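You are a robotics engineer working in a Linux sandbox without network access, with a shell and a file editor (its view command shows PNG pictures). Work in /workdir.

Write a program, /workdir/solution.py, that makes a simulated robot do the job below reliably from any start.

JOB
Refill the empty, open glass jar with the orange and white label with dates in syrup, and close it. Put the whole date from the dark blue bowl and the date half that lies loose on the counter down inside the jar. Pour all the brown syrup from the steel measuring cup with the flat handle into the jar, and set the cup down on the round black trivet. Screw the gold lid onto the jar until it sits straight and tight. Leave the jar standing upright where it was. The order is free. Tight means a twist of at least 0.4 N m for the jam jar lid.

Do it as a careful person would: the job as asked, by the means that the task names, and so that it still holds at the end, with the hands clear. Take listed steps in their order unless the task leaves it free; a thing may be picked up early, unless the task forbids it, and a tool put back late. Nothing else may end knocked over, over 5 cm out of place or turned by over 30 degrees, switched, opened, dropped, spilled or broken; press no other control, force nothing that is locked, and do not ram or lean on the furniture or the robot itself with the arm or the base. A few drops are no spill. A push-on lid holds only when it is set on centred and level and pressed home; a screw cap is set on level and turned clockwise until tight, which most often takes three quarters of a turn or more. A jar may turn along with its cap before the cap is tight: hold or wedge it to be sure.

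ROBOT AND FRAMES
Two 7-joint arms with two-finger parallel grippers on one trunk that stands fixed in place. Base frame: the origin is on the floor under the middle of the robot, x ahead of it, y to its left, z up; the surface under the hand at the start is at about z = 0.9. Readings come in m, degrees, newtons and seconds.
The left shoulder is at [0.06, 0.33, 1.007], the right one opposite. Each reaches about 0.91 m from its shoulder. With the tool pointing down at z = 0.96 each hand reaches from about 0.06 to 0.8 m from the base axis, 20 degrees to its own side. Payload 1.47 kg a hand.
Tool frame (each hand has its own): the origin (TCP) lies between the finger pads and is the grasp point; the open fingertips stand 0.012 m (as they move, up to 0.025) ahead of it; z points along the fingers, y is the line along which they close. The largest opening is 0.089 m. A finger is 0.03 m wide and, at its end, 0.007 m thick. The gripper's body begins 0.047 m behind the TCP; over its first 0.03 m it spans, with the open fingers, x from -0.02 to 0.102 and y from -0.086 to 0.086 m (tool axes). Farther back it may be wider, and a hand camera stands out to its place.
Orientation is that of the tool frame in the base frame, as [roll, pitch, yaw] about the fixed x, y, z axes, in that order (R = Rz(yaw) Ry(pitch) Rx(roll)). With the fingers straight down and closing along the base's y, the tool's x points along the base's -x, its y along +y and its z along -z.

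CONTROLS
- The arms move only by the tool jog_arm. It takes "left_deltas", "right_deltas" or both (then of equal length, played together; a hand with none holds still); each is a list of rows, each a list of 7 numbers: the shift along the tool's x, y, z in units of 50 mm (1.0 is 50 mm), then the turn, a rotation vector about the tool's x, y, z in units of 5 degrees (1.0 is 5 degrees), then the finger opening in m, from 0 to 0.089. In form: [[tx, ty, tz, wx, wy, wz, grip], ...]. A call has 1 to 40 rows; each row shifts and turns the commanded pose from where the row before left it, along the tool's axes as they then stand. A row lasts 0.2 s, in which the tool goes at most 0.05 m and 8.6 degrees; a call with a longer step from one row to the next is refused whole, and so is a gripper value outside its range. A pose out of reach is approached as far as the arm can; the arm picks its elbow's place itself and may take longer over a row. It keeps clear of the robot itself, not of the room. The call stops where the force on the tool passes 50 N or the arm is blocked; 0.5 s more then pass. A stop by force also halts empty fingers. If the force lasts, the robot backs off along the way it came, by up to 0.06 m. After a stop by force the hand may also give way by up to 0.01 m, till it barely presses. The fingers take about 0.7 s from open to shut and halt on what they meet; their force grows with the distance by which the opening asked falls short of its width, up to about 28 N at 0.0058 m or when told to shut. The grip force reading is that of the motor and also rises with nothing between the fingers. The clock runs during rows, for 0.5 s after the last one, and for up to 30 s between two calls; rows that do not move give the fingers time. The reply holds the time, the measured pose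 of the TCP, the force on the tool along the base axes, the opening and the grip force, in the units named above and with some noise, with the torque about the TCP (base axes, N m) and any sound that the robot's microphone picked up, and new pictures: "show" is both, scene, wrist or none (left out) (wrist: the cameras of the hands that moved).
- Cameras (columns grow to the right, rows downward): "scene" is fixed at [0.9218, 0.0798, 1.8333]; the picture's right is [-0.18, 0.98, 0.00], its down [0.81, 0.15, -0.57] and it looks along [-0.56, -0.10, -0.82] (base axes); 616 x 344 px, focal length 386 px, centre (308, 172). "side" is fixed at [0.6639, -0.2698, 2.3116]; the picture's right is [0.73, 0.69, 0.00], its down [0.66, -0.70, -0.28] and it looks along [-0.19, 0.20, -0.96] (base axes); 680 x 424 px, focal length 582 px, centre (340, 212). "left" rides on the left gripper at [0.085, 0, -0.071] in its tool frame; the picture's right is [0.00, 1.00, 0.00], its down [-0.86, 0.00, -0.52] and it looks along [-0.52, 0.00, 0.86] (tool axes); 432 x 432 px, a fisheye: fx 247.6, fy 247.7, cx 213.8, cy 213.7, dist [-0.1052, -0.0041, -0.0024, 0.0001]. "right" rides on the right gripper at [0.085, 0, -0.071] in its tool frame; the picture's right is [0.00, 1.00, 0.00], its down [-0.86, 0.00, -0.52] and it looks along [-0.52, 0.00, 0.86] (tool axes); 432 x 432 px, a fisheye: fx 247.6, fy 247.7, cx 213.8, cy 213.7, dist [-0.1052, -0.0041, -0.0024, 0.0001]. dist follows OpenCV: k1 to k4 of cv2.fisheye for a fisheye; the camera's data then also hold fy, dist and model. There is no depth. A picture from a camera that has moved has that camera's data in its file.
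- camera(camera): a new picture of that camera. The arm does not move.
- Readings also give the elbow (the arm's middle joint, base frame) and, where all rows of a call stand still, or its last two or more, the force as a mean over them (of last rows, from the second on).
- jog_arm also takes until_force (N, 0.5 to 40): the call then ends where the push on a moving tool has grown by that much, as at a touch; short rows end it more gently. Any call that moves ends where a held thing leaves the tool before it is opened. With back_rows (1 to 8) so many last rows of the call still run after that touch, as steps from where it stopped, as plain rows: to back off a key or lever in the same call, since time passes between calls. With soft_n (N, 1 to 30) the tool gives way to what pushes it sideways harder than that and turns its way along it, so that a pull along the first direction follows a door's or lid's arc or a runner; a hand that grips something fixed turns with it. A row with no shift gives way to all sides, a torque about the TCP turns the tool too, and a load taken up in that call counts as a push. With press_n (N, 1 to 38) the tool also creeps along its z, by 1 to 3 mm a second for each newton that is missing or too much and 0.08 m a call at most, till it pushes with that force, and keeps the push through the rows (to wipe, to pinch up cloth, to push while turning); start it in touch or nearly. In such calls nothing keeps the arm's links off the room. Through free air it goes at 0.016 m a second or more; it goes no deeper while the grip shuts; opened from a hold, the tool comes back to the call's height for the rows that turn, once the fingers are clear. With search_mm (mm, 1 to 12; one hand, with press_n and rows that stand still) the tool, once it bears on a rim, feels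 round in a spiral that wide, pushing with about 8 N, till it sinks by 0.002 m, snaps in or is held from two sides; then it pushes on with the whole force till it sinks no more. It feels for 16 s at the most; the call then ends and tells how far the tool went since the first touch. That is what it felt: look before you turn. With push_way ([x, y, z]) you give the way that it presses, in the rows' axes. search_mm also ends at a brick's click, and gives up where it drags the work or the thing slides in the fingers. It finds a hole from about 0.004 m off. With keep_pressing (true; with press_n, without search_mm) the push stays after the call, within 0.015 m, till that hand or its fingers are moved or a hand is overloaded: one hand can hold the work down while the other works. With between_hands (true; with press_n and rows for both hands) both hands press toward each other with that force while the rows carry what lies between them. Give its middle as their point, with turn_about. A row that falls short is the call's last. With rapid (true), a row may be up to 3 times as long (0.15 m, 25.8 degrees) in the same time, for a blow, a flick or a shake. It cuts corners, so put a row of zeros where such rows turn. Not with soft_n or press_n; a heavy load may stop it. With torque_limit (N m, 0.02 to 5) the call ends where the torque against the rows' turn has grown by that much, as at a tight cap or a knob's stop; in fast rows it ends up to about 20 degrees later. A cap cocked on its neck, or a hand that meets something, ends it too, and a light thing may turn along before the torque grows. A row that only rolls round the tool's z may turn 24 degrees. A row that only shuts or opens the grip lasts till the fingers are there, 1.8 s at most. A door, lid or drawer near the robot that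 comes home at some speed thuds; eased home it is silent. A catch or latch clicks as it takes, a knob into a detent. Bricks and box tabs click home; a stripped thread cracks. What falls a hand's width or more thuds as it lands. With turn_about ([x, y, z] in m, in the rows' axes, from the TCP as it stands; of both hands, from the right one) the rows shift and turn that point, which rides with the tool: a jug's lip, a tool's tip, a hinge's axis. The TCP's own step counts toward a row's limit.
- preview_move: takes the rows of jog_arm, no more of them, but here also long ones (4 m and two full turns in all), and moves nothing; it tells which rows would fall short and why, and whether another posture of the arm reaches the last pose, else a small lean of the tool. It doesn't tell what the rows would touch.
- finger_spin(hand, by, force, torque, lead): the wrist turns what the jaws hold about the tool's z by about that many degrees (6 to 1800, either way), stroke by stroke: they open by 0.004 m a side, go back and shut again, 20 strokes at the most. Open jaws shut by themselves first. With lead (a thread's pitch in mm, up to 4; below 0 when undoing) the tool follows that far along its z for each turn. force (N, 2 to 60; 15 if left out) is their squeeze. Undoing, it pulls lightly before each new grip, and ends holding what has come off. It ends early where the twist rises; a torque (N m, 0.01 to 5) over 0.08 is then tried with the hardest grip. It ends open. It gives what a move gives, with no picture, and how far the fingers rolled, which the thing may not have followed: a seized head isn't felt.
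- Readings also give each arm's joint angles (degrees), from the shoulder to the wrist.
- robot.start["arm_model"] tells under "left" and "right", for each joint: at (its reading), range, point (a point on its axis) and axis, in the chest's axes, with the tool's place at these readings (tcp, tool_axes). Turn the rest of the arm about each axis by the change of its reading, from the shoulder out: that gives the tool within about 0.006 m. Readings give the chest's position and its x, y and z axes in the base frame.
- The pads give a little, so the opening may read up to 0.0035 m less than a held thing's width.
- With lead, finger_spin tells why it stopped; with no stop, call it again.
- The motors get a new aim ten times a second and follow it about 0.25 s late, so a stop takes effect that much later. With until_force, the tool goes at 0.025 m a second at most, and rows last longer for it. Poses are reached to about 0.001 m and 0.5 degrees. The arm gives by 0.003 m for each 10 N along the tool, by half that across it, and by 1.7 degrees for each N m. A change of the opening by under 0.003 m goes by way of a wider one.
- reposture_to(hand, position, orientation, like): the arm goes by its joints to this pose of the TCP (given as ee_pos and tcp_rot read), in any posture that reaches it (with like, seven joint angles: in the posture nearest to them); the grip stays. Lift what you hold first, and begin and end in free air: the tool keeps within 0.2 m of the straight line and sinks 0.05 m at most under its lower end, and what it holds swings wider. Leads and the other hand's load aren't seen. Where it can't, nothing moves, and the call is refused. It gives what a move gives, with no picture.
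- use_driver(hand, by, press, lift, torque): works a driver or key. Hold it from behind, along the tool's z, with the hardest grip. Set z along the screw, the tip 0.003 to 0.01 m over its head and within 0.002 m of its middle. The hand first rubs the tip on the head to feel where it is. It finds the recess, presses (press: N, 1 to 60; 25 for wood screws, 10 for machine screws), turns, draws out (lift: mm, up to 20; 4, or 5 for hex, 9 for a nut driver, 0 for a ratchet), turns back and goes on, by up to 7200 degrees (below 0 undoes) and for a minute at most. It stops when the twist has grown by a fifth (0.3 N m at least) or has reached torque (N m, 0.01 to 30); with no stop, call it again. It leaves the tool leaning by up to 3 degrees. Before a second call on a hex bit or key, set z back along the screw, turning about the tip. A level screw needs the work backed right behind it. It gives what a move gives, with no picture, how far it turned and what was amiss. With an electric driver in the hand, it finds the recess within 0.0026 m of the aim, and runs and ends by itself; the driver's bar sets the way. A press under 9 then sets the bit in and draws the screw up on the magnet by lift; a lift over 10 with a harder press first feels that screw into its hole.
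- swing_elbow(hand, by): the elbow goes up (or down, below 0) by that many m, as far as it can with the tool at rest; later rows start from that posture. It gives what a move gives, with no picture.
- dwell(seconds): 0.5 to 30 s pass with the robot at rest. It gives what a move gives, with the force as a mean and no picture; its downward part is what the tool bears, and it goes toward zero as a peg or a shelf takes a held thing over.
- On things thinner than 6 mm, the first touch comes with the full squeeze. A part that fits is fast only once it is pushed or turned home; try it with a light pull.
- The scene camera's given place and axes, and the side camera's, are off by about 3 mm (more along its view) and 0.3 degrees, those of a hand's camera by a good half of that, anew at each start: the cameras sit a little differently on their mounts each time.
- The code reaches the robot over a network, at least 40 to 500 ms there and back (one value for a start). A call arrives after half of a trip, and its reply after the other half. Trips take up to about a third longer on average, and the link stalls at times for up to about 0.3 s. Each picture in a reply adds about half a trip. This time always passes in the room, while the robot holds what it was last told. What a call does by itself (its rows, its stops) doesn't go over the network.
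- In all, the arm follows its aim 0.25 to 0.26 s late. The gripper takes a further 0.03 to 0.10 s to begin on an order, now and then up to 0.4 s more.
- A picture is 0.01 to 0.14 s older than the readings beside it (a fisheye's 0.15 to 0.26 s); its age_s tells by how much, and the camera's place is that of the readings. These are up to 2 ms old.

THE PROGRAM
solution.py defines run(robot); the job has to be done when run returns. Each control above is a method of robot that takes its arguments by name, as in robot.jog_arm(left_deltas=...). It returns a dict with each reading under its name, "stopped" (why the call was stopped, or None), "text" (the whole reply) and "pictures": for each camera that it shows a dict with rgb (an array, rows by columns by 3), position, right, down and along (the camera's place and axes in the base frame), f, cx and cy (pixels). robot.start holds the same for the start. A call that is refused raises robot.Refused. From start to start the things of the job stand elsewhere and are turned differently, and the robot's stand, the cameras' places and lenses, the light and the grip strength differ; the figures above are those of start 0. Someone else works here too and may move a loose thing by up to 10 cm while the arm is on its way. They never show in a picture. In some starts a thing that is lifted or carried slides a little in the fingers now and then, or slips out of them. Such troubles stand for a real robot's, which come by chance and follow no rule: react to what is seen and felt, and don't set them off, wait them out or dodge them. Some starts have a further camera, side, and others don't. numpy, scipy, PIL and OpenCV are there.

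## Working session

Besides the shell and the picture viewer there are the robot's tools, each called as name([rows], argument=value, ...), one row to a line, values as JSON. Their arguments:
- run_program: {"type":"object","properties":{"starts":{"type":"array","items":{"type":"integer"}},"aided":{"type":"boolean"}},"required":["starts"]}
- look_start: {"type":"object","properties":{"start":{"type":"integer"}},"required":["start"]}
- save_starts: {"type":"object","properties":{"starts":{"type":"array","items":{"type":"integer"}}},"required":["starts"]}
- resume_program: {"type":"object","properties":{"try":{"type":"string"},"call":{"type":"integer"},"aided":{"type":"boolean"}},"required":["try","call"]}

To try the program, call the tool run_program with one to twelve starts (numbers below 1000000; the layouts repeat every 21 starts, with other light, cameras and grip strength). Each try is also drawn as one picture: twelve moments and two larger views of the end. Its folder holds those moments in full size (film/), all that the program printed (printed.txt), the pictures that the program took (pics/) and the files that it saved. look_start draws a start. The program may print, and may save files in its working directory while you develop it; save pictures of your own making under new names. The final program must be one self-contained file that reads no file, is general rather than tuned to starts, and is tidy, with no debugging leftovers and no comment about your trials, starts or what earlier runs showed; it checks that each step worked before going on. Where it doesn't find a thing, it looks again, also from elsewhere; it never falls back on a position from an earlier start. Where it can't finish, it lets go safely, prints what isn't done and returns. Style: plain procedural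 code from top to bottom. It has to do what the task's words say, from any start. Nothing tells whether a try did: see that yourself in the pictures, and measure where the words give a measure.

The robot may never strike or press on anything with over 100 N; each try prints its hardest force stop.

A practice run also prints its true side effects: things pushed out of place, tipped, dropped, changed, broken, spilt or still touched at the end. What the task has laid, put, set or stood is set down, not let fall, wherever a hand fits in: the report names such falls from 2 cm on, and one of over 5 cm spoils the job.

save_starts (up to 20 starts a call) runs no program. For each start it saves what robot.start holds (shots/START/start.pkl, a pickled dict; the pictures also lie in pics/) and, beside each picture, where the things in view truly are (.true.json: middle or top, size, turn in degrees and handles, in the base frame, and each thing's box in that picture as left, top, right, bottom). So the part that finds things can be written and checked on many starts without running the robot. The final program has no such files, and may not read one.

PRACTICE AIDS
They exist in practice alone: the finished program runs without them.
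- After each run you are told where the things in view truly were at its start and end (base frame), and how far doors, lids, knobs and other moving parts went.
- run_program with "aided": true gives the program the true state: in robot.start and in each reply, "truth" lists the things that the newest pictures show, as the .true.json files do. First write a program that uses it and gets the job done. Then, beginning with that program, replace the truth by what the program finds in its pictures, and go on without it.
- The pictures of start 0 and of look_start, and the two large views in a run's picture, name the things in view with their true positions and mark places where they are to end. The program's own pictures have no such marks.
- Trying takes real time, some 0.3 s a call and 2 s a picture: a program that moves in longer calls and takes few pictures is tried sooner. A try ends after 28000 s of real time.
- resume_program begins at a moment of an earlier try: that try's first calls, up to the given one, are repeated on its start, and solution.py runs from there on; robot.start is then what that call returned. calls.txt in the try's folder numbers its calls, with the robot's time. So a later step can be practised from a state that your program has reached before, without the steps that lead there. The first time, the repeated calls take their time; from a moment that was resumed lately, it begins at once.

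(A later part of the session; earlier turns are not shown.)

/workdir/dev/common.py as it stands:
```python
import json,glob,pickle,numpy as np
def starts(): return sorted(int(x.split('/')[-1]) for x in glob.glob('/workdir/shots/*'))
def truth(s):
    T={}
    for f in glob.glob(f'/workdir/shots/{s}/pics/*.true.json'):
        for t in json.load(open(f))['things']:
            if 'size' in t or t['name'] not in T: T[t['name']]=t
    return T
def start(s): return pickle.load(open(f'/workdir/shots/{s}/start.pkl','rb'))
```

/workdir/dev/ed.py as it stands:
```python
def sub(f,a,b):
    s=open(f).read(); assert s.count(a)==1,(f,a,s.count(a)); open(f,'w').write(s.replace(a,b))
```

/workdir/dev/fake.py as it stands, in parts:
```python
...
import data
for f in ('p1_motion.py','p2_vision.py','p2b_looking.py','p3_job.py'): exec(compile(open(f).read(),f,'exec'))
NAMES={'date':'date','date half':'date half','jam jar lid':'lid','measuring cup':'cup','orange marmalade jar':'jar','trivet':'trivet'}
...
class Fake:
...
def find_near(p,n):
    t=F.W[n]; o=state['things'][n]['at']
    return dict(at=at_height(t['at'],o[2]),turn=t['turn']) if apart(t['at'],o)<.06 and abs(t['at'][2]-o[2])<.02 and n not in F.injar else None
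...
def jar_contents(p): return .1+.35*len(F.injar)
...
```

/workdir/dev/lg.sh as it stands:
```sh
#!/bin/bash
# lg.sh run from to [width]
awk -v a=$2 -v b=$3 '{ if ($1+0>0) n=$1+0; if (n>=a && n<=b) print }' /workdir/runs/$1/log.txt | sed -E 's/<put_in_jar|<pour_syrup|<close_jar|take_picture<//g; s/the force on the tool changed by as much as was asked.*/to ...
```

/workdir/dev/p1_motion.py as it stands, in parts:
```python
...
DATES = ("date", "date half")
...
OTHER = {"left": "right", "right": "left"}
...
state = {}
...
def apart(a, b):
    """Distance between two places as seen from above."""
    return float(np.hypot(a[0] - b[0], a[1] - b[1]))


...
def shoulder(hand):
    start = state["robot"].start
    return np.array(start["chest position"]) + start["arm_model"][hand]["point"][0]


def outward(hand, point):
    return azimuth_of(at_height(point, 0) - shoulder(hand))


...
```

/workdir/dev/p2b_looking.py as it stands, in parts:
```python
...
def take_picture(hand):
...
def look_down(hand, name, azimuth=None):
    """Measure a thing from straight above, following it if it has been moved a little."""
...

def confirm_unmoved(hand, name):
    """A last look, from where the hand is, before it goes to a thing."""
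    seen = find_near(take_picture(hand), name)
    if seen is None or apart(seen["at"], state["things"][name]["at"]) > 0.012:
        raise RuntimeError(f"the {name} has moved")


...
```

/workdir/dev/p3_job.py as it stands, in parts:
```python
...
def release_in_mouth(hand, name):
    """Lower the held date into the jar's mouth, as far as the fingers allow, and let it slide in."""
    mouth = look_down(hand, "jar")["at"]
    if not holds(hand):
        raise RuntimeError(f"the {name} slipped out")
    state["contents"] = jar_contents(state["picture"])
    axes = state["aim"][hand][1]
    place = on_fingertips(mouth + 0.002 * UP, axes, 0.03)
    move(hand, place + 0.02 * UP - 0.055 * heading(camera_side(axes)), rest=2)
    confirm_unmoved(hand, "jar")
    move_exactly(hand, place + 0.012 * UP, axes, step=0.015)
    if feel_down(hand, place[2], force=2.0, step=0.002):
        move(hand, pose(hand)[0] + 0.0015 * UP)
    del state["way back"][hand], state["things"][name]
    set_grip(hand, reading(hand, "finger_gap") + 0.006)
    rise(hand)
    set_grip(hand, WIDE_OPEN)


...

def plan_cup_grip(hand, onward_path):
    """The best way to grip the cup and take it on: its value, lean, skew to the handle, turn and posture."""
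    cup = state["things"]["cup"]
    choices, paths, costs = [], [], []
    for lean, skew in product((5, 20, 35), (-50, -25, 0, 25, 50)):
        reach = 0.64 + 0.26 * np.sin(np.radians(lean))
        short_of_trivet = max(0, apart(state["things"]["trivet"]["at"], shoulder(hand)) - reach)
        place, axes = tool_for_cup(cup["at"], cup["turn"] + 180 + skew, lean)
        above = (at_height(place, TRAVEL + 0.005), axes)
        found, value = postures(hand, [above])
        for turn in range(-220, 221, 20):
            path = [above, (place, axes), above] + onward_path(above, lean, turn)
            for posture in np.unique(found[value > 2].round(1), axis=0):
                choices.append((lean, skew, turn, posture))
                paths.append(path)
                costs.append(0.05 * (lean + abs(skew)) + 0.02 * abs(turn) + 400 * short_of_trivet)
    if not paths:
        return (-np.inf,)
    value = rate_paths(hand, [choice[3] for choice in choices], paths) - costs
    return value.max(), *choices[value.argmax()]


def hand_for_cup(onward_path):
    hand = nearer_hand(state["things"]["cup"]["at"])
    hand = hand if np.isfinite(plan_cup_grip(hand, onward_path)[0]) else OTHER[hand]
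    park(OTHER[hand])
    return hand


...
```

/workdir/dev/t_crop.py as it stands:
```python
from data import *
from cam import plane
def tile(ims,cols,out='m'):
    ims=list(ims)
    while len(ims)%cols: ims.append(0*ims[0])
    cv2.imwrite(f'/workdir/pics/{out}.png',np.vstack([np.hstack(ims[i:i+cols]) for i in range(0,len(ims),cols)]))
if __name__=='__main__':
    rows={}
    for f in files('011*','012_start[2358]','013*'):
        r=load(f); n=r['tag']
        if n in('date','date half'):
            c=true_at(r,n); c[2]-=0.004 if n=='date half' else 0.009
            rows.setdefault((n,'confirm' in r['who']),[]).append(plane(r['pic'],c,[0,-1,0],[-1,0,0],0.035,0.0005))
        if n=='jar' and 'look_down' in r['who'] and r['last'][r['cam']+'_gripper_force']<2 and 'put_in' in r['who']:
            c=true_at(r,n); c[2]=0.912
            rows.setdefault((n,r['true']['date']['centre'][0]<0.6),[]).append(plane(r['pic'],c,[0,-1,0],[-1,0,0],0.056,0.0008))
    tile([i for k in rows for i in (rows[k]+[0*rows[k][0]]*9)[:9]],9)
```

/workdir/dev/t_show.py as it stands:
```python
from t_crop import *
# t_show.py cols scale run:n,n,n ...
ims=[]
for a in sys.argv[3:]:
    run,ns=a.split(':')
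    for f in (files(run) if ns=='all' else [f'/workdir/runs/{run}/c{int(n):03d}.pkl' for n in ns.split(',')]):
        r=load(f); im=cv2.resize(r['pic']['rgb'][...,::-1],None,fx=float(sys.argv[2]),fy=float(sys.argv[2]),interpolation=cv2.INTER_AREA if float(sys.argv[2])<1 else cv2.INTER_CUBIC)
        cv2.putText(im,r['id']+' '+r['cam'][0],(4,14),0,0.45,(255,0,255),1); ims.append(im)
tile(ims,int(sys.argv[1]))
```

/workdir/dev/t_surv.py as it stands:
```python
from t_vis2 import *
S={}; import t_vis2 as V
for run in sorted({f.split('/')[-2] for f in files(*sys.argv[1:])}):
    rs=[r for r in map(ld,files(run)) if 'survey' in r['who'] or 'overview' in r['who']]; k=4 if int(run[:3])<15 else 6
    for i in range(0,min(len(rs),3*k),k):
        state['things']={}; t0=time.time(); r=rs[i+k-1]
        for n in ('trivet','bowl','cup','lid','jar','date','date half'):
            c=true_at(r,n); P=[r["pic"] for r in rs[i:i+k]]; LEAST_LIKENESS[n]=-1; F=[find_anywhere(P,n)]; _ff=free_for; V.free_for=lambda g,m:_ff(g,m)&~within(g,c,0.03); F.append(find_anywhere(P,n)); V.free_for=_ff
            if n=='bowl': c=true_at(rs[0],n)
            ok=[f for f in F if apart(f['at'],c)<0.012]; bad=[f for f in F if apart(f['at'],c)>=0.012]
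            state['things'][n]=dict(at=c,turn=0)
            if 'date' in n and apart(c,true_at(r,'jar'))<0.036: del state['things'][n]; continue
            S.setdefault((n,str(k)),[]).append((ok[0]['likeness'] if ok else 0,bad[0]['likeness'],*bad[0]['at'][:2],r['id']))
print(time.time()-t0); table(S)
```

View /workdir/pics/m.png

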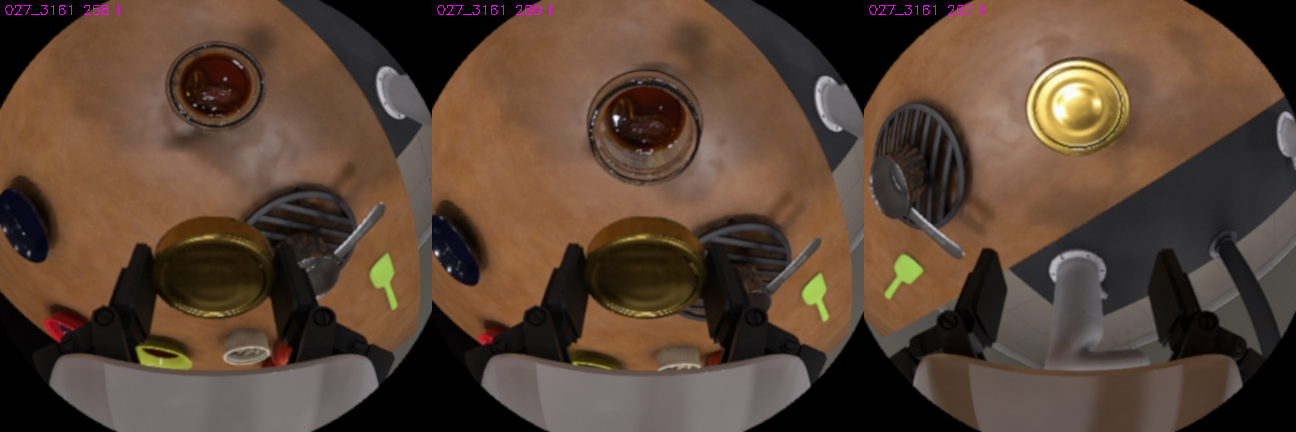

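run_program(starts=[11,32,53,74,36], aided=true)

```text
start 11: the program ran to its end; ended at 161 s after 87 calls; force stops 0; side effects: none; picture: runs/028_start11/film.png
truly, at the start (base frame, m): date middle [0.693, -0.008, 0.916], turned -90.0 degrees; orange marmalade jar middle [0.375, 0.1, 0.951], turned 42.0 degrees; date half middle [0.504, 0.027, 0.906], turned 156.0 degrees; measuring cup middle [0.387, -0.356, 0.926], turned -117.0 degrees; trivet middle [0.44, 0.316, 0.909], turned -59.0 degrees; jam jar lid middle [0.34, -0.05, 0.907], turned -90.0 degrees
truly, at the end (base frame, m): date middle [0.693, -0.008, 0.916], turned -90.0 degrees; orange marmalade jar middle [0.375, 0.1, 0.951], turned 42.0 degrees; date half middle [0.504, 0.027, 0.906], turned 156.0 degrees; measuring cup middle [0.391, -0.352, 0.926], turned -122.0 degrees; trivet middle [0.44, 0.316, 0.909], turned -59.0 degrees; jam jar lid middle [0.34, -0.05, 0.907], turned -90.0 degrees; pressure key middle [0.709, -0.287, 1.053], slid to -0.0 (shut 0.0, open 0.002); minutes dial middle [0.719, -0.325, 0.976], turned to 0.0 degrees (shut 0.0, open 270.0); spatula middle [0.35, 0.609, 0.904], turned -90.0 degrees; apple piece middle [0.767, -0.278, 1.04], turned 76.0 degrees; apple piece middle [0.772, -0.245, 1.025], turned -108.0 degrees; apple piece middle [0.765, -0.226, 1.047], turned -58.0 degrees; apple piece middle [0.784, -0.276, 1.057], turned 129.0 degrees; apple piece middle [0.796, -0.299, 1.041], turned 93.0 degrees; apple piece middle [0.791, -0.205, 1.031], turned -137.0 degrees; apple piece middle [0.801, -0.244, 1.055], turned -113.0 degrees
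truly, parts that move: pressure key slides from 0 (shut) to 2 (open) mm: -0 at the start, -0 to -0 on the way, -0 at the end; minutes dial turns from 0 (shut) to 270 (open) degrees: 0 at the start, 0 to 0 on the way, 0 at the end; dial turns from 0 (shut) to 355 (open) degrees: 0 at the start, 0 to 0 on the way, 0 at the end; steam key slides from 0 (shut) to 2 (open) mm: -0 at the start, -0 to -0 on the way, -0 at the end; stop key slides from 0 (shut) to 2 (open) mm: -0 at the start, -0 to -0 on the way, -0 at the end; start key slides from 0 (shut) to 2 (open) mm: -0 at the start, -0 to -0 on the way, -0 at the end
20 25 ['ok0/0', 'ok4/-3', 'ok0/-1', 'ok0/-1', 'LOST', 'ok0/0', 'ok0/-1', 'ok0/1']

start 32: the program ran to its end; ended at 162 s after 90 calls; force stops 0; side effects: none; picture: runs/028_start32/film.png
truly, at the start (base frame, m): date middle [0.693, -0.008, 0.916], turned -90.0 degrees; orange marmalade jar middle [0.375, 0.1, 0.951], turned 42.0 degrees; date half middle [0.504, 0.027, 0.906], turned 156.0 degrees; measuring cup middle [0.387, -0.356, 0.926], turned -117.0 degrees; trivet middle [0.44, 0.316, 0.909], turned -59.0 degrees; jam jar lid middle [0.34, -0.05, 0.907], turned -90.0 degrees; pressure key middle [0.709, -0.286, 1.053], slid to -0.0 (shut 0.0, open 0.002); steam key middle [0.709, -0.286, 1.032], slid to -0.0 (shut 0.0, open 0.002)
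truly, at the end (base frame, m): date middle [0.693, -0.008, 0.916], turned -90.0 degrees; orange marmalade jar middle [0.375, 0.1, 0.951], turned 42.0 degrees; date half middle [0.504, 0.027, 0.906], turned 156.0 degrees; measuring cup middle [0.394, -0.35, 0.926], turned -121.0 degrees; trivet middle [0.44, 0.316, 0.909], turned -59.0 degrees; jam jar lid middle [0.34, -0.05, 0.907], turned -90.0 degrees; minutes dial middle [0.719, -0.325, 0.976], turned to 0.0 degrees (shut 0.0, open 270.0); spatula middle [0.35, 0.609, 0.904], turned -90.0 degrees; apple piece middle [0.767, -0.278, 1.04], turned 76.0 degrees; apple piece middle [0.772, -0.244, 1.025], turned -108.0 degrees; apple piece middle [0.765, -0.226, 1.047], turned -58.0 degrees; apple piece middle [0.785, -0.276, 1.057], turned 129.0 degrees; apple piece middle [0.791, -0.205, 1.031], turned -137.0 degrees; apple piece middle [0.801, -0.244, 1.055], turned -113.0 degrees; apple piece middle [0.802, -0.195, 1.05], turned -147.0 degrees; dial middle [0.6, -0.67, 0.948], turned to 0.0 degrees (shut 0.0, open 355.0)
truly, parts that move: pressure key slides from 0 (shut) to 2 (open) mm: -0 at the start, -0 to -0 on the way, -0 at the end; steam key slides from 0 (shut) to 2 (open) mm: -0 at the start, -0 to -0 on the way, -0 at the end; minutes dial turns from 0 (shut) to 270 (open) degrees: 0 at the start, 0 to 0 on the way, 0 at the end; dial turns from 0 (shut) to 355 (open) degrees: 0 at the start, 0 to 0 on the way, 0 at the end; stop key slides from 0 (shut) to 2 (open) mm: -0 at the start, -0 to -0 on the way, -0 at the end; start key slides from 0 (shut) to 2 (open) mm: -0 at the start, -0 to -0 on the way, -0 at the end
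20 25 ['ok0/0', 'ok3/-2', 'ok0/-0', 'ok0/1', 'ok0/-1', 'ok0/-0', 'ok0/0', 'ok0/-0']

start 53: the program ran to its end; ended at 161 s after 90 calls; force stops 0; side effects: none; picture: runs/028_start53/film.png
truly, at the start (base frame, m): date middle [0.693, -0.008, 0.916], turned -90.0 degrees; orange marmalade jar middle [0.375, 0.1, 0.951], turned 42.0 degrees; date half middle [0.504, 0.027, 0.906], turned 156.0 degrees; measuring cup middle [0.387, -0.356, 0.926], turned -117.0 degrees; trivet middle [0.44, 0.316, 0.909], turned -59.0 degrees; jam jar lid middle [0.34, -0.05, 0.907], turned -90.0 degrees
truly, at the end (base frame, m): date middle [0.693, -0.008, 0.916], turned -90.0 degrees; orange marmalade jar middle [0.375, 0.1, 0.951], turned 42.0 degrees; date half middle [0.504, 0.027, 0.906], turned 156.0 degrees; measuring cup middle [0.394, -0.352, 0.926], turned -121.0 degrees; trivet middle [0.44, 0.316, 0.909], turned -59.0 degrees; jam jar lid middle [0.34, -0.05, 0.907], turned -90.0 degrees; minutes dial middle [0.719, -0.325, 0.976], turned to 0.0 degrees (shut 0.0, open 270.0); start key middle [0.751, -0.349, 1.004], slid to -0.0 (shut 0.0, open 0.002); warm key middle [0.751, -0.349, 1.032], slid to -0.0 (shut 0.0, open 0.002); simmer key middle [0.751, -0.349, 1.053], slid to -0.0 (shut 0.0, open 0.002); spatula middle [0.35, 0.609, 0.904], turned -90.0 degrees; apple piece middle [0.772, -0.245, 1.025], turned -108.0 degrees; apple piece middle [0.765, -0.226, 1.047], turned -58.0 degrees; apple piece middle [0.784, -0.276, 1.057], turned 129.0 degrees; apple piece middle [0.791, -0.205, 1.031], turned -137.0 degrees; apple piece middle [0.801, -0.244, 1.055], turned -113.0 degrees
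truly, parts that move: minutes dial turns from 0 (shut) to 270 (open) degrees: 0 at the start, 0 to 0 on the way, 0 at the end; simmer key slides from 0 (shut) to 2 (open) mm: -0 at the start, -0 to -0 on the way, -0 at the end; warm key slides from 0 (shut) to 2 (open) mm: -0 at the start, -0 to -0 on the way, -0 at the end; start key slides from 0 (shut) to 2 (open) mm: -0 at the start, -0 to -0 on the way, -0 at the end; dial turns from 0 (shut) to 355 (open) degrees: 0 at the start, 0 to 0 on the way, 0 at the end; steam key slides from 0 (shut) to 2 (open) mm: -0 at the start, -0 to -0 on the way, -0 at the end; stop key slides from 0 (shut) to 2 (open) mm: -0 at the start, -0 to -0 on the way, -0 at the end
20 25 ['ok0/0', 'ok4/-2', 'ok0/-1', 'ok1/-1', 'ok0/0', 'ok0/-1', 'ok0/0', 'ok0/-0']

start 74: the program ran to its end; ended at 153 s after 90 calls; force stops 0; side effects: none; picture: runs/028_start74/film.png
truly, at the start (base frame, m): date middle [0.693, -0.008, 0.916], turned -90.0 degrees; orange marmalade jar middle [0.375, 0.1, 0.951], turned 42.0 degrees; date half middle [0.504, 0.027, 0.906], turned 156.0 degrees; measuring cup middle [0.387, -0.356, 0.926], turned -117.0 degrees; trivet middle [0.44, 0.316, 0.909], turned -59.0 degrees; jam jar lid middle [0.34, -0.05, 0.907], turned -90.0 degrees
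truly, at the end (base frame, m): date middle [0.693, -0.008, 0.916], turned -90.0 degrees; orange marmalade jar middle [0.375, 0.1, 0.951], turned 42.0 degrees; date half middle [0.504, 0.027, 0.906], turned 156.0 degrees; measuring cup middle [0.39, -0.357, 0.926], turned -120.0 degrees; trivet middle [0.44, 0.316, 0.909], turned -59.0 degrees; jam jar lid middle [0.34, -0.05, 0.907], turned -90.0 degrees; minutes dial middle [0.719, -0.325, 0.976], turned to 0.0 degrees (shut 0.0, open 270.0); spatula middle [0.35, 0.609, 0.904], turned -90.0 degrees; apple piece middle [0.767, -0.278, 1.04], turned 76.0 degrees; apple piece middle [0.765, -0.226, 1.047], turned -58.0 degrees; apple piece middle [0.784, -0.276, 1.057], turned 129.0 degrees; apple piece middle [0.796, -0.299, 1.041], turned 93.0 degrees; apple piece middle [0.801, -0.244, 1.055], turned -113.0 degrees; dial middle [0.6, -0.67, 0.948], turned to 0.0 degrees (shut 0.0, open 355.0); apple middle [0.6, 0.54, 0.933], turned -40.0 degrees; apple piece middle [0.802, -0.195, 1.05], turned -147.0 degrees
truly, parts that move: pressure key slides from 0 (shut) to 2 (open) mm: -0 at the start, -0 to -0 on the way, -0 at the end; minutes dial turns from 0 (shut) to 270 (open) degrees: 0 at the start, 0 to 0 on the way, 0 at the end; dial turns from 0 (shut) to 355 (open) degrees: 0 at the start, 0 to 0 on the way, 0 at the end; steam key slides from 0 (shut) to 2 (open) mm: -0 at the start, -0 to -0 on the way, -0 at the end; stop key slides from 0 (shut) to 2 (open) mm: -0 at the start, -0 to -0 on the way, -0 at the end; start key slides from 0 (shut) to 2 (open) mm: -0 at the start, -0 to -0 on the way, -0 at the end
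20 25 ['ok0/-1', 'ok0/-1', 'ok0/1', 'ok0/-0', 'ok0/0', 'ok0/-0', 'ok0/-0', 'ok0/-1']

start 36: the program ran to its end; ended at 143 s after 87 calls; force stops 0; side effects: none; picture: runs/028_start36/film.png
truly, at the start (base frame, m): date middle [0.693, -0.108, 0.916], turned -90.0 degrees; orange marmalade jar middle [0.335, 0.011, 0.951], turned -97.0 degrees; date half middle [0.479, 0.025, 0.906], turned -69.0 degrees; measuring cup middle [0.485, -0.462, 0.926], turned -34.0 degrees; trivet middle [0.417, 0.214, 0.909], turned -54.0 degrees; jam jar lid middle [0.34, -0.15, 0.907], turned -90.0 degrees
truly, at the end (base frame, m): date middle [0.693, -0.108, 0.916], turned -90.0 degrees; orange marmalade jar middle [0.335, 0.011, 0.951], turned -97.0 degrees; date half middle [0.479, 0.025, 0.906], turned -69.0 degrees; measuring cup middle [0.48, -0.429, 0.926], turned -23.0 degrees; trivet middle [0.417, 0.214, 0.909], turned -54.0 degrees; minutes dial middle [0.719, -0.425, 0.976], turned to 0.0 degrees (shut 0.0, open 270.0); jam jar lid middle [0.34, -0.15, 0.907], turned -90.0 degrees; apple piece middle [0.767, -0.378, 1.04], turned 76.0 degrees; spatula middle [0.35, 0.509, 0.904], turned -90.0 degrees; apple piece middle [0.784, -0.376, 1.057], turned 129.0 degrees; apple piece middle [0.796, -0.399, 1.041], turned 93.0 degrees; apple piece middle [0.801, -0.344, 1.055], turned -113.0 degrees; dial middle [0.6, -0.77, 0.948], turned to 0.0 degrees (shut 0.0, open 355.0); kitchen timer middle [0.6, -0.77, 0.917], turned -80.0 degrees; apple piece middle [0.825, -0.411, 1.04], turned 96.0 degrees; apple piece middle [0.827, -0.359, 1.047], turned -56.0 degrees
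truly, parts that move: minutes dial turns from 0 (shut) to 270 (open) degrees: 0 at the start, 0 to 0 on the way, 0 at the end; dial turns from 0 (shut) to 355 (open) degrees: 0 at the start, 0 to 0 on the way, 0 at the end; pressure key slides from 0 (shut) to 2 (open) mm: -0 at the start, -0 to -0 on the way, -0 at the end; steam key slides from 0 (shut) to 2 (open) mm: -0 at the start, -0 to -0 on the way, -0 at the end; stop key slides from 0 (shut) to 2 (open) mm: -0 at the start, -0 to -0 on the way, -0 at the end; warm key slides from 0 (shut) to 2 (open) mm: -0 at the start, -0 to -0 on the way, -0 at the end; start key slides from 0 (shut) to 2 (open) mm: -0 at the start, -0 to -0 on the way, -0 at the end
35 -50 ['ok0/-1', 'ok0/-2', 'ok0/-2', 'ok0/-2', 'ok0/0', 'ok0/-0', 'ok0/-0', 'LOST']
```

```bash
cd /workdir/dev; ./lg.sh 027_start3161 255 264 130 | grep -v camera; python3 - <<'E'
import glob,re,numpy as np
S={}
for f in glob.glob('../runs/0[12][3479]*/log.txt'):
    who=''
    for l in open(f):
        if ' camera ' in l: who=l.split()[3]
        m=re.match(r'   > near (.*?) \[.*?\] \S+ (\S+) \[(.*)\]',l)
        if m:
            e=np.array(m[3].split(),float); k=(m[1],'<'.join(who.split('<')[1:3]))
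            if abs(e[2])<20: S.setdefault(k,[]).append((np.hypot(*e[:2]),float(m[2])))
for k in sorted(S): a=np.array(S[k]); print(k,len(a),np.percentile(a[:,0],[50,90,100]).round(1),a[:,1].min())
E
grep -h 'feel_down<set_lid_on' ../runs/027*/log.txt | cut -c1-140 | awk '{print $7, $11,$12,$13, $17,$18}' | tr '\n' ';'; grep -h -E '^[0-9]+ set_lid_on' ../runs/027*/log.txt | sed -E 's/ q\[[^]]*\]//' | cut -c1-220; n=$(grep 'confirm_unmoved<set_lid_on' ../runs/027_start3153/log.txt | cut -d' ' -f1); python3 t_show.py 2 1 027_start3161:260 027_start3153:$n
```

```text
255 rise<set_lid_on l t472.8 p[0.3399 -0.0486 1.0747] r[179.9 -0.1 -53.8] F[0 -0 -0] T[-0.02 -0.01 0.02] g0.0613 26.4 q[49 -2 4 10
      # lid [0.437, 0.159, 1.061] -166.0 0
   > near jar [0.3749 0.1    1.003 ] 0 0.69 [-0.1 -0.   0. ]
259 move<set_lid_on l t478.9 p[0.4181 0.1420 1.0480] r[-179.9 -0.2 -136.2] F[1 0 0] T[0.00 -0.01 -0.01] g0.0602 24.3 q[26 -14 1 11
      # lid [0.418, 0.142, 1.034] -167.0 0
   > near jar [0.374  0.0996 1.003 ] 0 0.65 [-1.  -0.4  0. ]
261 move<move_exactly l t481.4 p[0.3752 0.0999 1.0363] r[-179.9 -0.2 -136.2] F[-1 0 -0] T[-0.01 0.04 0.01] g0.0602 24.9 q[29 -17 6
262 feel_down<set_lid_on l t484.7 p[0.3752 0.0994 1.0142] r[180.0 -0.1 -136.2] F[-1 -0 -0] T[0.01 -0.02 -0.01] g0.0599 22.9 q[29 -
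263 set_grip<set_lid_on<screw_lid_tight l t486.1 p[0.3751 0.0996 1.0144] r[-179.9 -0.1 -136.2] F[0 1 -0] T[0.01 -0.02 -0.04] g0.07
264 rise<set_lid_on l t487.9 p[0.3752 0.1002 1.0761] r[-179.9 -0.1 -136.1] F[0 1 -1] T[0.00 -0.01 0.01] g0.076 0.0 q[29 -17 6 117 
1.0185] F[0 -0 0] g0.0609 28.1;1.0262] F[0 0 0] g0.0603 23.2;1.0182] F[0 -0 0] g0.0606 27.9;1.0176] F[-0 1 0] g0.0612 27.6;1.0173] F[0 0 0] g0.061 27.7;1.0256] F[0 0 -1] g0.061 27.3;1.0147] F[-0 -1 1] g0.06 23.9;1.0142] F[-1 -0 -0] g0.0599 22.9;1.0248] F[-0 -0 0] g0.0611 28.1;1.0169] F[1 0 0] g0.0611 22.8;1.0252] F[-1 -0 0] g0.0615 27.5;1.0173] F[-1 1 -0] g0.0608 27.7;145 set_lid_on<screw_lid_tight r t265.5 p[0.4926 -0.1414 1.0261] r[180.0 0.1 63.8] F[-0 -0 1] T[0.06 0.06 -0.02] g0.0603 23.1  
146 set_lid_on<screw_lid_tight r t269.6 p[0.4919 -0.1430 1.0190] r[179.9 -0.3 63.8] F[-0 -0 -1] T[0.04 0.01 0.01] g0.0603 23.5 the right tool went since the first touch: [-0.0008, -0.0016, -0.0073] | stopped in row 10 (r
140 set_lid_on<screw_lid_tight r t272.3 p[0.3568 -0.2049 1.0256] r[-179.7 0.0 142.5] F[-1 -0 2] T[-0.05 0.05 0.00] g0.061 27.8  
141 set_lid_on<screw_lid_tight r t276.4 p[0.3559 -0.2046 1.0180] r[-179.8 0.1 142.4] F[-1 -1 0] T[-0.07 0.09 0.02] g0.061 28.3 the right tool went since the first touch: [-0.0008, 0.0005, -0.0074] | stopped in row 10 (ri
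141 set_lid_on<screw_lid_tight l t272.8 p[0.3962 -0.0376 1.0247] r[-179.8 0.0 -87.4] F[-1 -0 3] T[0.09 -0.02 0.00] g0.0611 28.5  
142 set_lid_on<screw_lid_tight l t277.4 p[0.3967 -0.0355 1.0173] r[179.8 -0.8 -87.3] F[-1 0 -0] T[-0.03 -0.06 0.03] g0.0611 27.8 the left tool went since the first touch: [0.0004, 0.0022, -0.0073] | stopped in row 10 (le
148 set_lid_on<screw_lid_tight r t289.1 p[0.4275 -0.2665 1.0178] r[179.9 0.0 129.8] F[-1 -0 2] T[0.04 0.00 0.00] g0.0615 27.8  Traceback (most recent call last):
  File "<stdin>", line 6, in <module>
IndexError: list index out of range
```

View /workdir/pics/m.png

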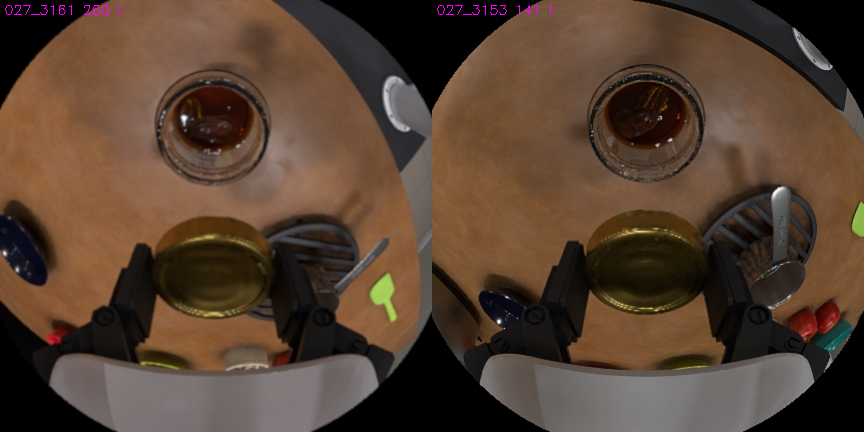

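```bash
cd /workdir/dev; cat > t_err.py <<'E'
import glob,re,sys,numpy as np
S={}
for f in [f for p in sys.argv[1:] for f in glob.glob(f'../runs/{p}*/log.txt')]:
    who=''
    for l in open(f):
        if ' camera ' in l: who=(l.split()+[''])[3]
        m=re.match(r'   > (near|any) (.*?) \[.*?\] \S+ (\S+) \[(.*)\]',l)
        if m:
            e=np.array(m[4].split(),float); k=(m[2],'any' if m[1]=='any' else 'down' if 'look_down' in who else who.split('<')[2])
            if abs(e[2])<20: S.setdefault(k,[]).append((np.hypot(*e[:2]),float(m[3])))
for k in sorted(S): a=np.array(S[k]); print(*k,len(a),np.percentile(a[:,0],[50,90,100]).round(1),np.percentile(a[:,1],[0,10,50]).round(2))
E
python3 t_err.py 019 023 024 027; grep -h -E '> (contents|syrup|lidtop)' ../runs/027*/log.txt | awk '{printf "%s ", $3} /lidtop 1.00[0-7]/{print ""}'
```

```text
bowl any 66 [2.2 3.6 4.1] [0.63 0.64 0.69]
cup any 62 [1.6 3.5 7.5] [0.37 0.4  0.48]
cup down 47 [1.3 1.8 1.9] [0.53 0.58 0.67]
cup reach_around 27 [1.8 3.3 4.4] [0.54 0.57 0.64]
date any 45 [1.  3.6 5. ] [0.78 0.97 1.03]
date down 35 [1.  2.1 2.2] [1.05 1.13 1.18]
date reach_around 27 [3.  5.4 7.1] [0.71 0.89 0.98]
date half any 35 [3.  5.  6.7] [0.39 0.4  0.51]
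date half down 74 [1.  1.4 1.4] [0.5  0.61 0.7 ]
date half reach_around 30 [2.  3.2 4.1] [0.49 0.59 0.71]
jar any 66 [2.2 4.2 6. ] [0.26 0.27 0.32]
jar down 136 [0.5 0.8 1.4] [0.59 0.65 0.7 ]
jar pour_syrup 21 [0.6 1.4 1.7] [0.54 0.56 0.62]
jar release_in_mouth 43 [0.8 1.5 1.9] [0.49 0.53 0.58]
jar set_lid_on 19 [0.9 1.5 1.9] [0.51 0.58 0.62]
lid any 66 [2.  3.4 4.5] [0.58 0.62 0.65]
lid down 204 [0.8 2.7 4.1] [0.36 0.48 0.79]
lid hold_jar 19 [1.8 2.5 3.7] [0.66 0.67 0.69]
lid reach_around 27 [1.4 3.1 4.4] [0.57 0.6  0.68]
trivet any 66 [2.  3.4 6.7] [0.59 0.62 0.69]
trivet set_cup_on_trivet 21 [ 1.   2.  37.2] [0.44 0.46 0.55]
0.15 0.46 0.46 0.92 0.0 1.0095 1.0066 
0.12 0.33 0.33 0.95 0.0 1.0096 1.0069 
0.13 0.41 0.44 0.82 0.0 1.0097 1.0068 
0.08 0.39 0.39 0.83 0.0 1.0096 1.0067 
0.11 0.26 0.25 0.91 0.0 1.0094 1.0064 
0.09 0.46 0.42 0.83 0.0 1.0095 1.0066 
0.13 0.4 0.4 0.6 0.0 1.0094 1.0068 
0.13 0.46 0.46 0.82 0.0 1.0094 1.0065 
0.12 0.32 0.32 0.56 0.0 1.0094 1.0067 
0.09 0.37 0.41 0.95 0.0 1.0096 1.0066 
0.12 0.3 0.28 0.9 0.0 1.0095 1.0069 
0.12 0.25 0.24 0.59 0.0 1.0096 1.0068 
```

```bash
cd /workdir/dev; python3 - <<'E'
from ed import sub
import re
sub('p2b_looking.py','''def confirm_unmoved(hand, name):
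    """A last look, from where the hand is, before it goes to a thing."""
    seen = find_near(take_picture(hand), name)
    if seen is None or apart(seen["at"], state["things"][name]["at"]) > 0.012:
        raise RuntimeError(f"the {name} has moved")
''','''def confirm_unmoved(name, *hands):
    """A last look, from where the hands are, before going to a thing."""
    for hand in hands:
        seen = find_near(take_picture(hand), name)
        if seen and apart(seen["at"], state["things"][name]["at"]) < (0.005 if name == "jar" else 0.012):
            return
    raise RuntimeError(f"the {name} is not where it was")
''')
s=open('p3_job.py').read(); s=re.sub(r'confirm_unmoved\(hand, ([^)]*)\)',r'confirm_unmoved(\1, hand)',s).replace('confirm_unmoved("trivet", hand)','confirm_unmoved("trivet", hand, OTHER[hand])'); open('p3_job.py','w').write(s)
sub('p3_job.py','''    look_down(hand, "jar")
    contents = jar_contents(state["picture"])
    if contents < state["contents"] + 0.1:
        raise RuntimeError(f"the {name} does not show in the jar")
    state["contents"] = contents
    state["in jar"].append(name)
''','''    for turn in (0, 80, -80):
        look_down(hand, "jar", outward(hand, state["things"]["jar"]["at"]) + turn)
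        contents = jar_contents(state["picture"])
        if contents > state["contents"] + 0.07:
            state["contents"] = contents
            state["in jar"].append(name)
            return
    raise RuntimeError(f"the {name} does not show in the jar")
''')
E
cat > t_f2.py <<'E'
import sys; KS=list(map(int,sys.argv[1:])); sys.argv=['',0,0,0]
exec(open('fake.py').read())
src=open('p3_job.py').read(); a=src.index('def plan_cup_grip'); b=src.index('def hand_for_cup')
exec(src[a:b].replace("    return value.max(), *","    L=np.array([c[0] for c in choices]); print([(l,round((value+costs)[L==l].max()),round(value[L==l].max())) for l in np.unique(L).tolist() if np.isfinite(value[L==l].max())],choices[value.argmax()][:3])\n    return value.max(), *"))
for K in KS or starts():
    state['robot']=types.SimpleNamespace(start=start(K)); F=Fake(K,np.random.default_rng(0),0); state['things']={n:t for n,t in F.W.items() if n not in DATES}; state['clutter']=F.cl
    print(K,round(apart(F.W['trivet']['at'],shoulder('right')),3),end=' '); plan_cup_grip('right',pour_path)
E
python3 t_f2.py
```

```text
0 0.637 [(20, 50, 49), (35, 50, 47)] (20, 0, 20)
1 0.605 [(20, 50, 44), (35, 42, 37)] (20, 50, -120)
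2 0.484 [(20, 50, 48), (35, 50, 47)] (20, 0, 0)
3 0.706 [(20, 50, 48), (35, 36, 33)] (20, 0, -60)
4 0.702 [(20, 31, 28), (35, 30, 25)] (20, 25, -40)
5 0.678 [(20, 50, 44), (35, 40, 38)] (20, 25, -180)
6 0.782 [(20, 50, 26), (35, 50, 47)] (35, -25, 0)
7 0.673 [(20, 50, 49), (35, 50, 47)] (20, 0, 0)
8 0.498 [(20, 50, 46), (35, 50, 47)] (35, 0, 60)
9 0.746 [(20, 50, 39), (35, 50, 45)] (35, 50, 40)
10 0.609 [(20, 50, 47), (35, 50, 46)] (20, 25, 40)
11 0.75 [(20, 50, 36), (35, 41, 36)] (20, 25, -100)
13 0.557 [(20, 50, 49), (35, 50, 47)] (20, 0, 0)
14 0.708 [(20, 50, 45), (35, 50, 45)] (20, 50, 60)
15 0.651 [(20, 40, 35), (35, 43, 37)] (35, -50, 40)
16 0.66 [(20, 50, 49), (35, 50, 48)] (20, 0, 0)
17 0.605 [(20, 50, 48), (35, 50, 47)] (20, -25, 0)
18 0.599 [(20, 49, 42), (35, 45, 40)] (20, -50, -180)
19 0.586 [(20, 50, 49), (35, 50, 48)] (20, 0, 0)
```

```bash
cd /workdir/dev; python3 - <<'E'
from ed import sub
sub('p3_job.py','reach = 0.64 + 0.26','reach = 0.635 + 0.26')
sub('p3_job.py','400 * short_of_trivet','1000 * short_of_trivet')
E
grep -h -o 'heard: [a-z, ]*' ../runs/0{19,24,27}*/log.txt | sort | uniq -c; for r in 3166 3152 3157; do grep -E 'twist|tighten' ../runs/027_start$r/log.txt | sed -E 's/.* r\[[^ ]* [^ ]* ([^]]*)\].*T\[[^ ]* [^ ]* ([^]]*)\].*/\1:\2/' | tr '\n' ' '; echo; done; grep -h 'heard' ../runs/027*/log.txt | awk '{print $2}' | sort | uniq -c; (OMP_NUM_THREADS=1 timeout 3000 python3 t_surv.py '027*' '024*' '019*' > surv.txt 2>&1 &)
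```

```text
     39 heard: thud 
-45.7:0.07 -46.0:0.04 -46.4:0.08 -8.8:-0.16 22.4:0.37 18.2:0.54 13.9:0.69 
-25.9:0.02 -25.8:0.05 -26.1:0.00 10.8:-0.15 42.3:0.39 37.6:0.52 33.7:0.61 
-135.7:0.07 -136.0:0.05 -136.1:0.06 -99.0:-0.15 -67.8:0.43 -72.1:0.43 -76.4:0.59 -80.8:0.60 -85.1:0.73 
     19 set_grip<release_in_mouth<put_in_jar
```

```bash
cd /workdir/dev; for r in 13 14 15; do echo == $r; grep -E '^[0-9]+ (feel_down<)?drag_clear|# (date|lid)' ../runs/024_start$r/log.txt | sed -E 's/ T\[.*//; s/<hand_for//' | cut -c1-110 | awk '/drag/{c=3} {if(c>0){print; c--} else if(0) print}' ; done
```

```text
== 13
155 feel_down<drag_clear r t255.9 p[0.5289 -0.1628 0.9434] r[170.0 0.0 0.1] F[-0 -0 0]
156 drag_clear r t261.9 p[0.5898 -0.1629 0.9277] r[170.0 0.0 0.1] F[-0 -0 -1]
      # date [0.534, -0.151, 0.91] -126.0 0
171 feel_down<drag_clear r t282.8 p[0.5355 -0.1474 0.9436] r[-170.1 0.2 0.1] F[-1 -1 0]
172 drag_clear r t288.6 p[0.5947 -0.1478 0.9321] r[-170.2 -0.2 0.1] F[-0 1 1]
      # date [0.554, -0.145, 0.91] -119.0 61
187 feel_down<drag_clear r t309.2 p[0.5515 -0.1426 0.9451] r[-169.9 0.1 30.2] F[-0 0 -0]
188 drag_clear r t315.2 p[0.6032 -0.1716 0.9361] r[-170.1 -0.1 29.8] F[1 -0 -1]
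      # date [0.576, -0.158, 0.908] -119.0 154
      # date [0.456, -0.238, 1.057] -96.0 154
== 14
262 feel_down<drag_clear l t459.0 p[0.4931 0.0591 0.9386] r[169.9 0.1 -30.0] F[0 1 0]
263 drag_clear l t465.1 p[0.4403 0.0899 0.9384] r[169.9 0.0 -30.0] F[1 -1 3]
      # lid [0.46, 0.082, 0.907] -99.0 0
      # lid [0.483, -0.07, 1.061] -134.0 0
== 15
85 feel_down<drag_clear l t155.6 p[0.4328 0.0988 0.9355] r[170.0 0.0 -0.2] F[-0 -0 1]
86 drag_clear l t161.6 p[0.4618 0.0481 0.9246] r[170.0 0.0 0.4] F[-1 2 3]
      # date half [0.427, 0.106, 0.905] -172.0 177
102 feel_down<drag_clear l t185.3 p[0.4292 0.1005 0.9354] r[170.1 -0.2 -0.2] F[-0 1 1]
103 drag_clear l t191.2 p[0.4595 0.0480 0.9247] r[170.1 0.3 0.4] F[-1 2 2]
118 feel_down<drag_clear l t213.5 p[0.4293 0.1006 0.9354] r[170.1 -0.2 0.0] F[-0 -0 1]
119 drag_clear l t219.6 p[0.4593 0.0490 0.9247] r[170.0 0.1 0.1] F[-0 1 4]
      # date half [0.441, 0.083, 0.905] -168.0 177
      # date half [0.411, 0.056, 1.055] 28.0 178
373 feel_down<drag_clear l t686.5 p[0.4165 0.0442 0.9374] r[-150.0 -0.1 120.0] F[0 -0 0]
374 drag_clear l t692.6 p[0.4738 0.0610 0.9370] r[-149.9 -0.1 120.0] F[-2 -0 3]
      # lid [0.448, 0.049, 0.907] 173.0 0
      # lid [0.409, -0.031, 1.07] -80.0 0
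```

```bash
cd /workdir/dev; export OMP_NUM_THREADS=1 OPENBLAS_NUM_THREADS=1; timeout 560 python3 fake.py 200 28 3 > f0.txt 2>&1; grep -c '^ok' f0.txt; grep -v '^ok' f0.txt | cut -c1-520; cat surv.txt
```

```text
26
BAD 201 11 16s ['42:move lid [-0.05 -0.04]', '71:move trivet [0.04 0.05]', '188:move trivet [ 0.09 -0.02]']  ['At 108 s: the trivet is not where it was.', 'At 141 s: no arm finds a way for the cup.', 'At 169 s: no arm finds a way for the cup.', 'At 197 s: no arm finds a way for the cup.', 'At 225 s: no arm finds a way for the cup.', 'Not done: setting the cup on the trivet, screwing the lid on.']
BAD 210 1 19s ['65:move trivet [-0.03 -0.01]', '113:reach', '127:move jar [ 0.02 -0.06]', '142:move cup [-0.02  0.07]'] ['101:pour_syrup', '103:pour_syrup'] ['At 108 s: the trivet is not where it was.', 'At 143 s: the cup is not where it was.']
```

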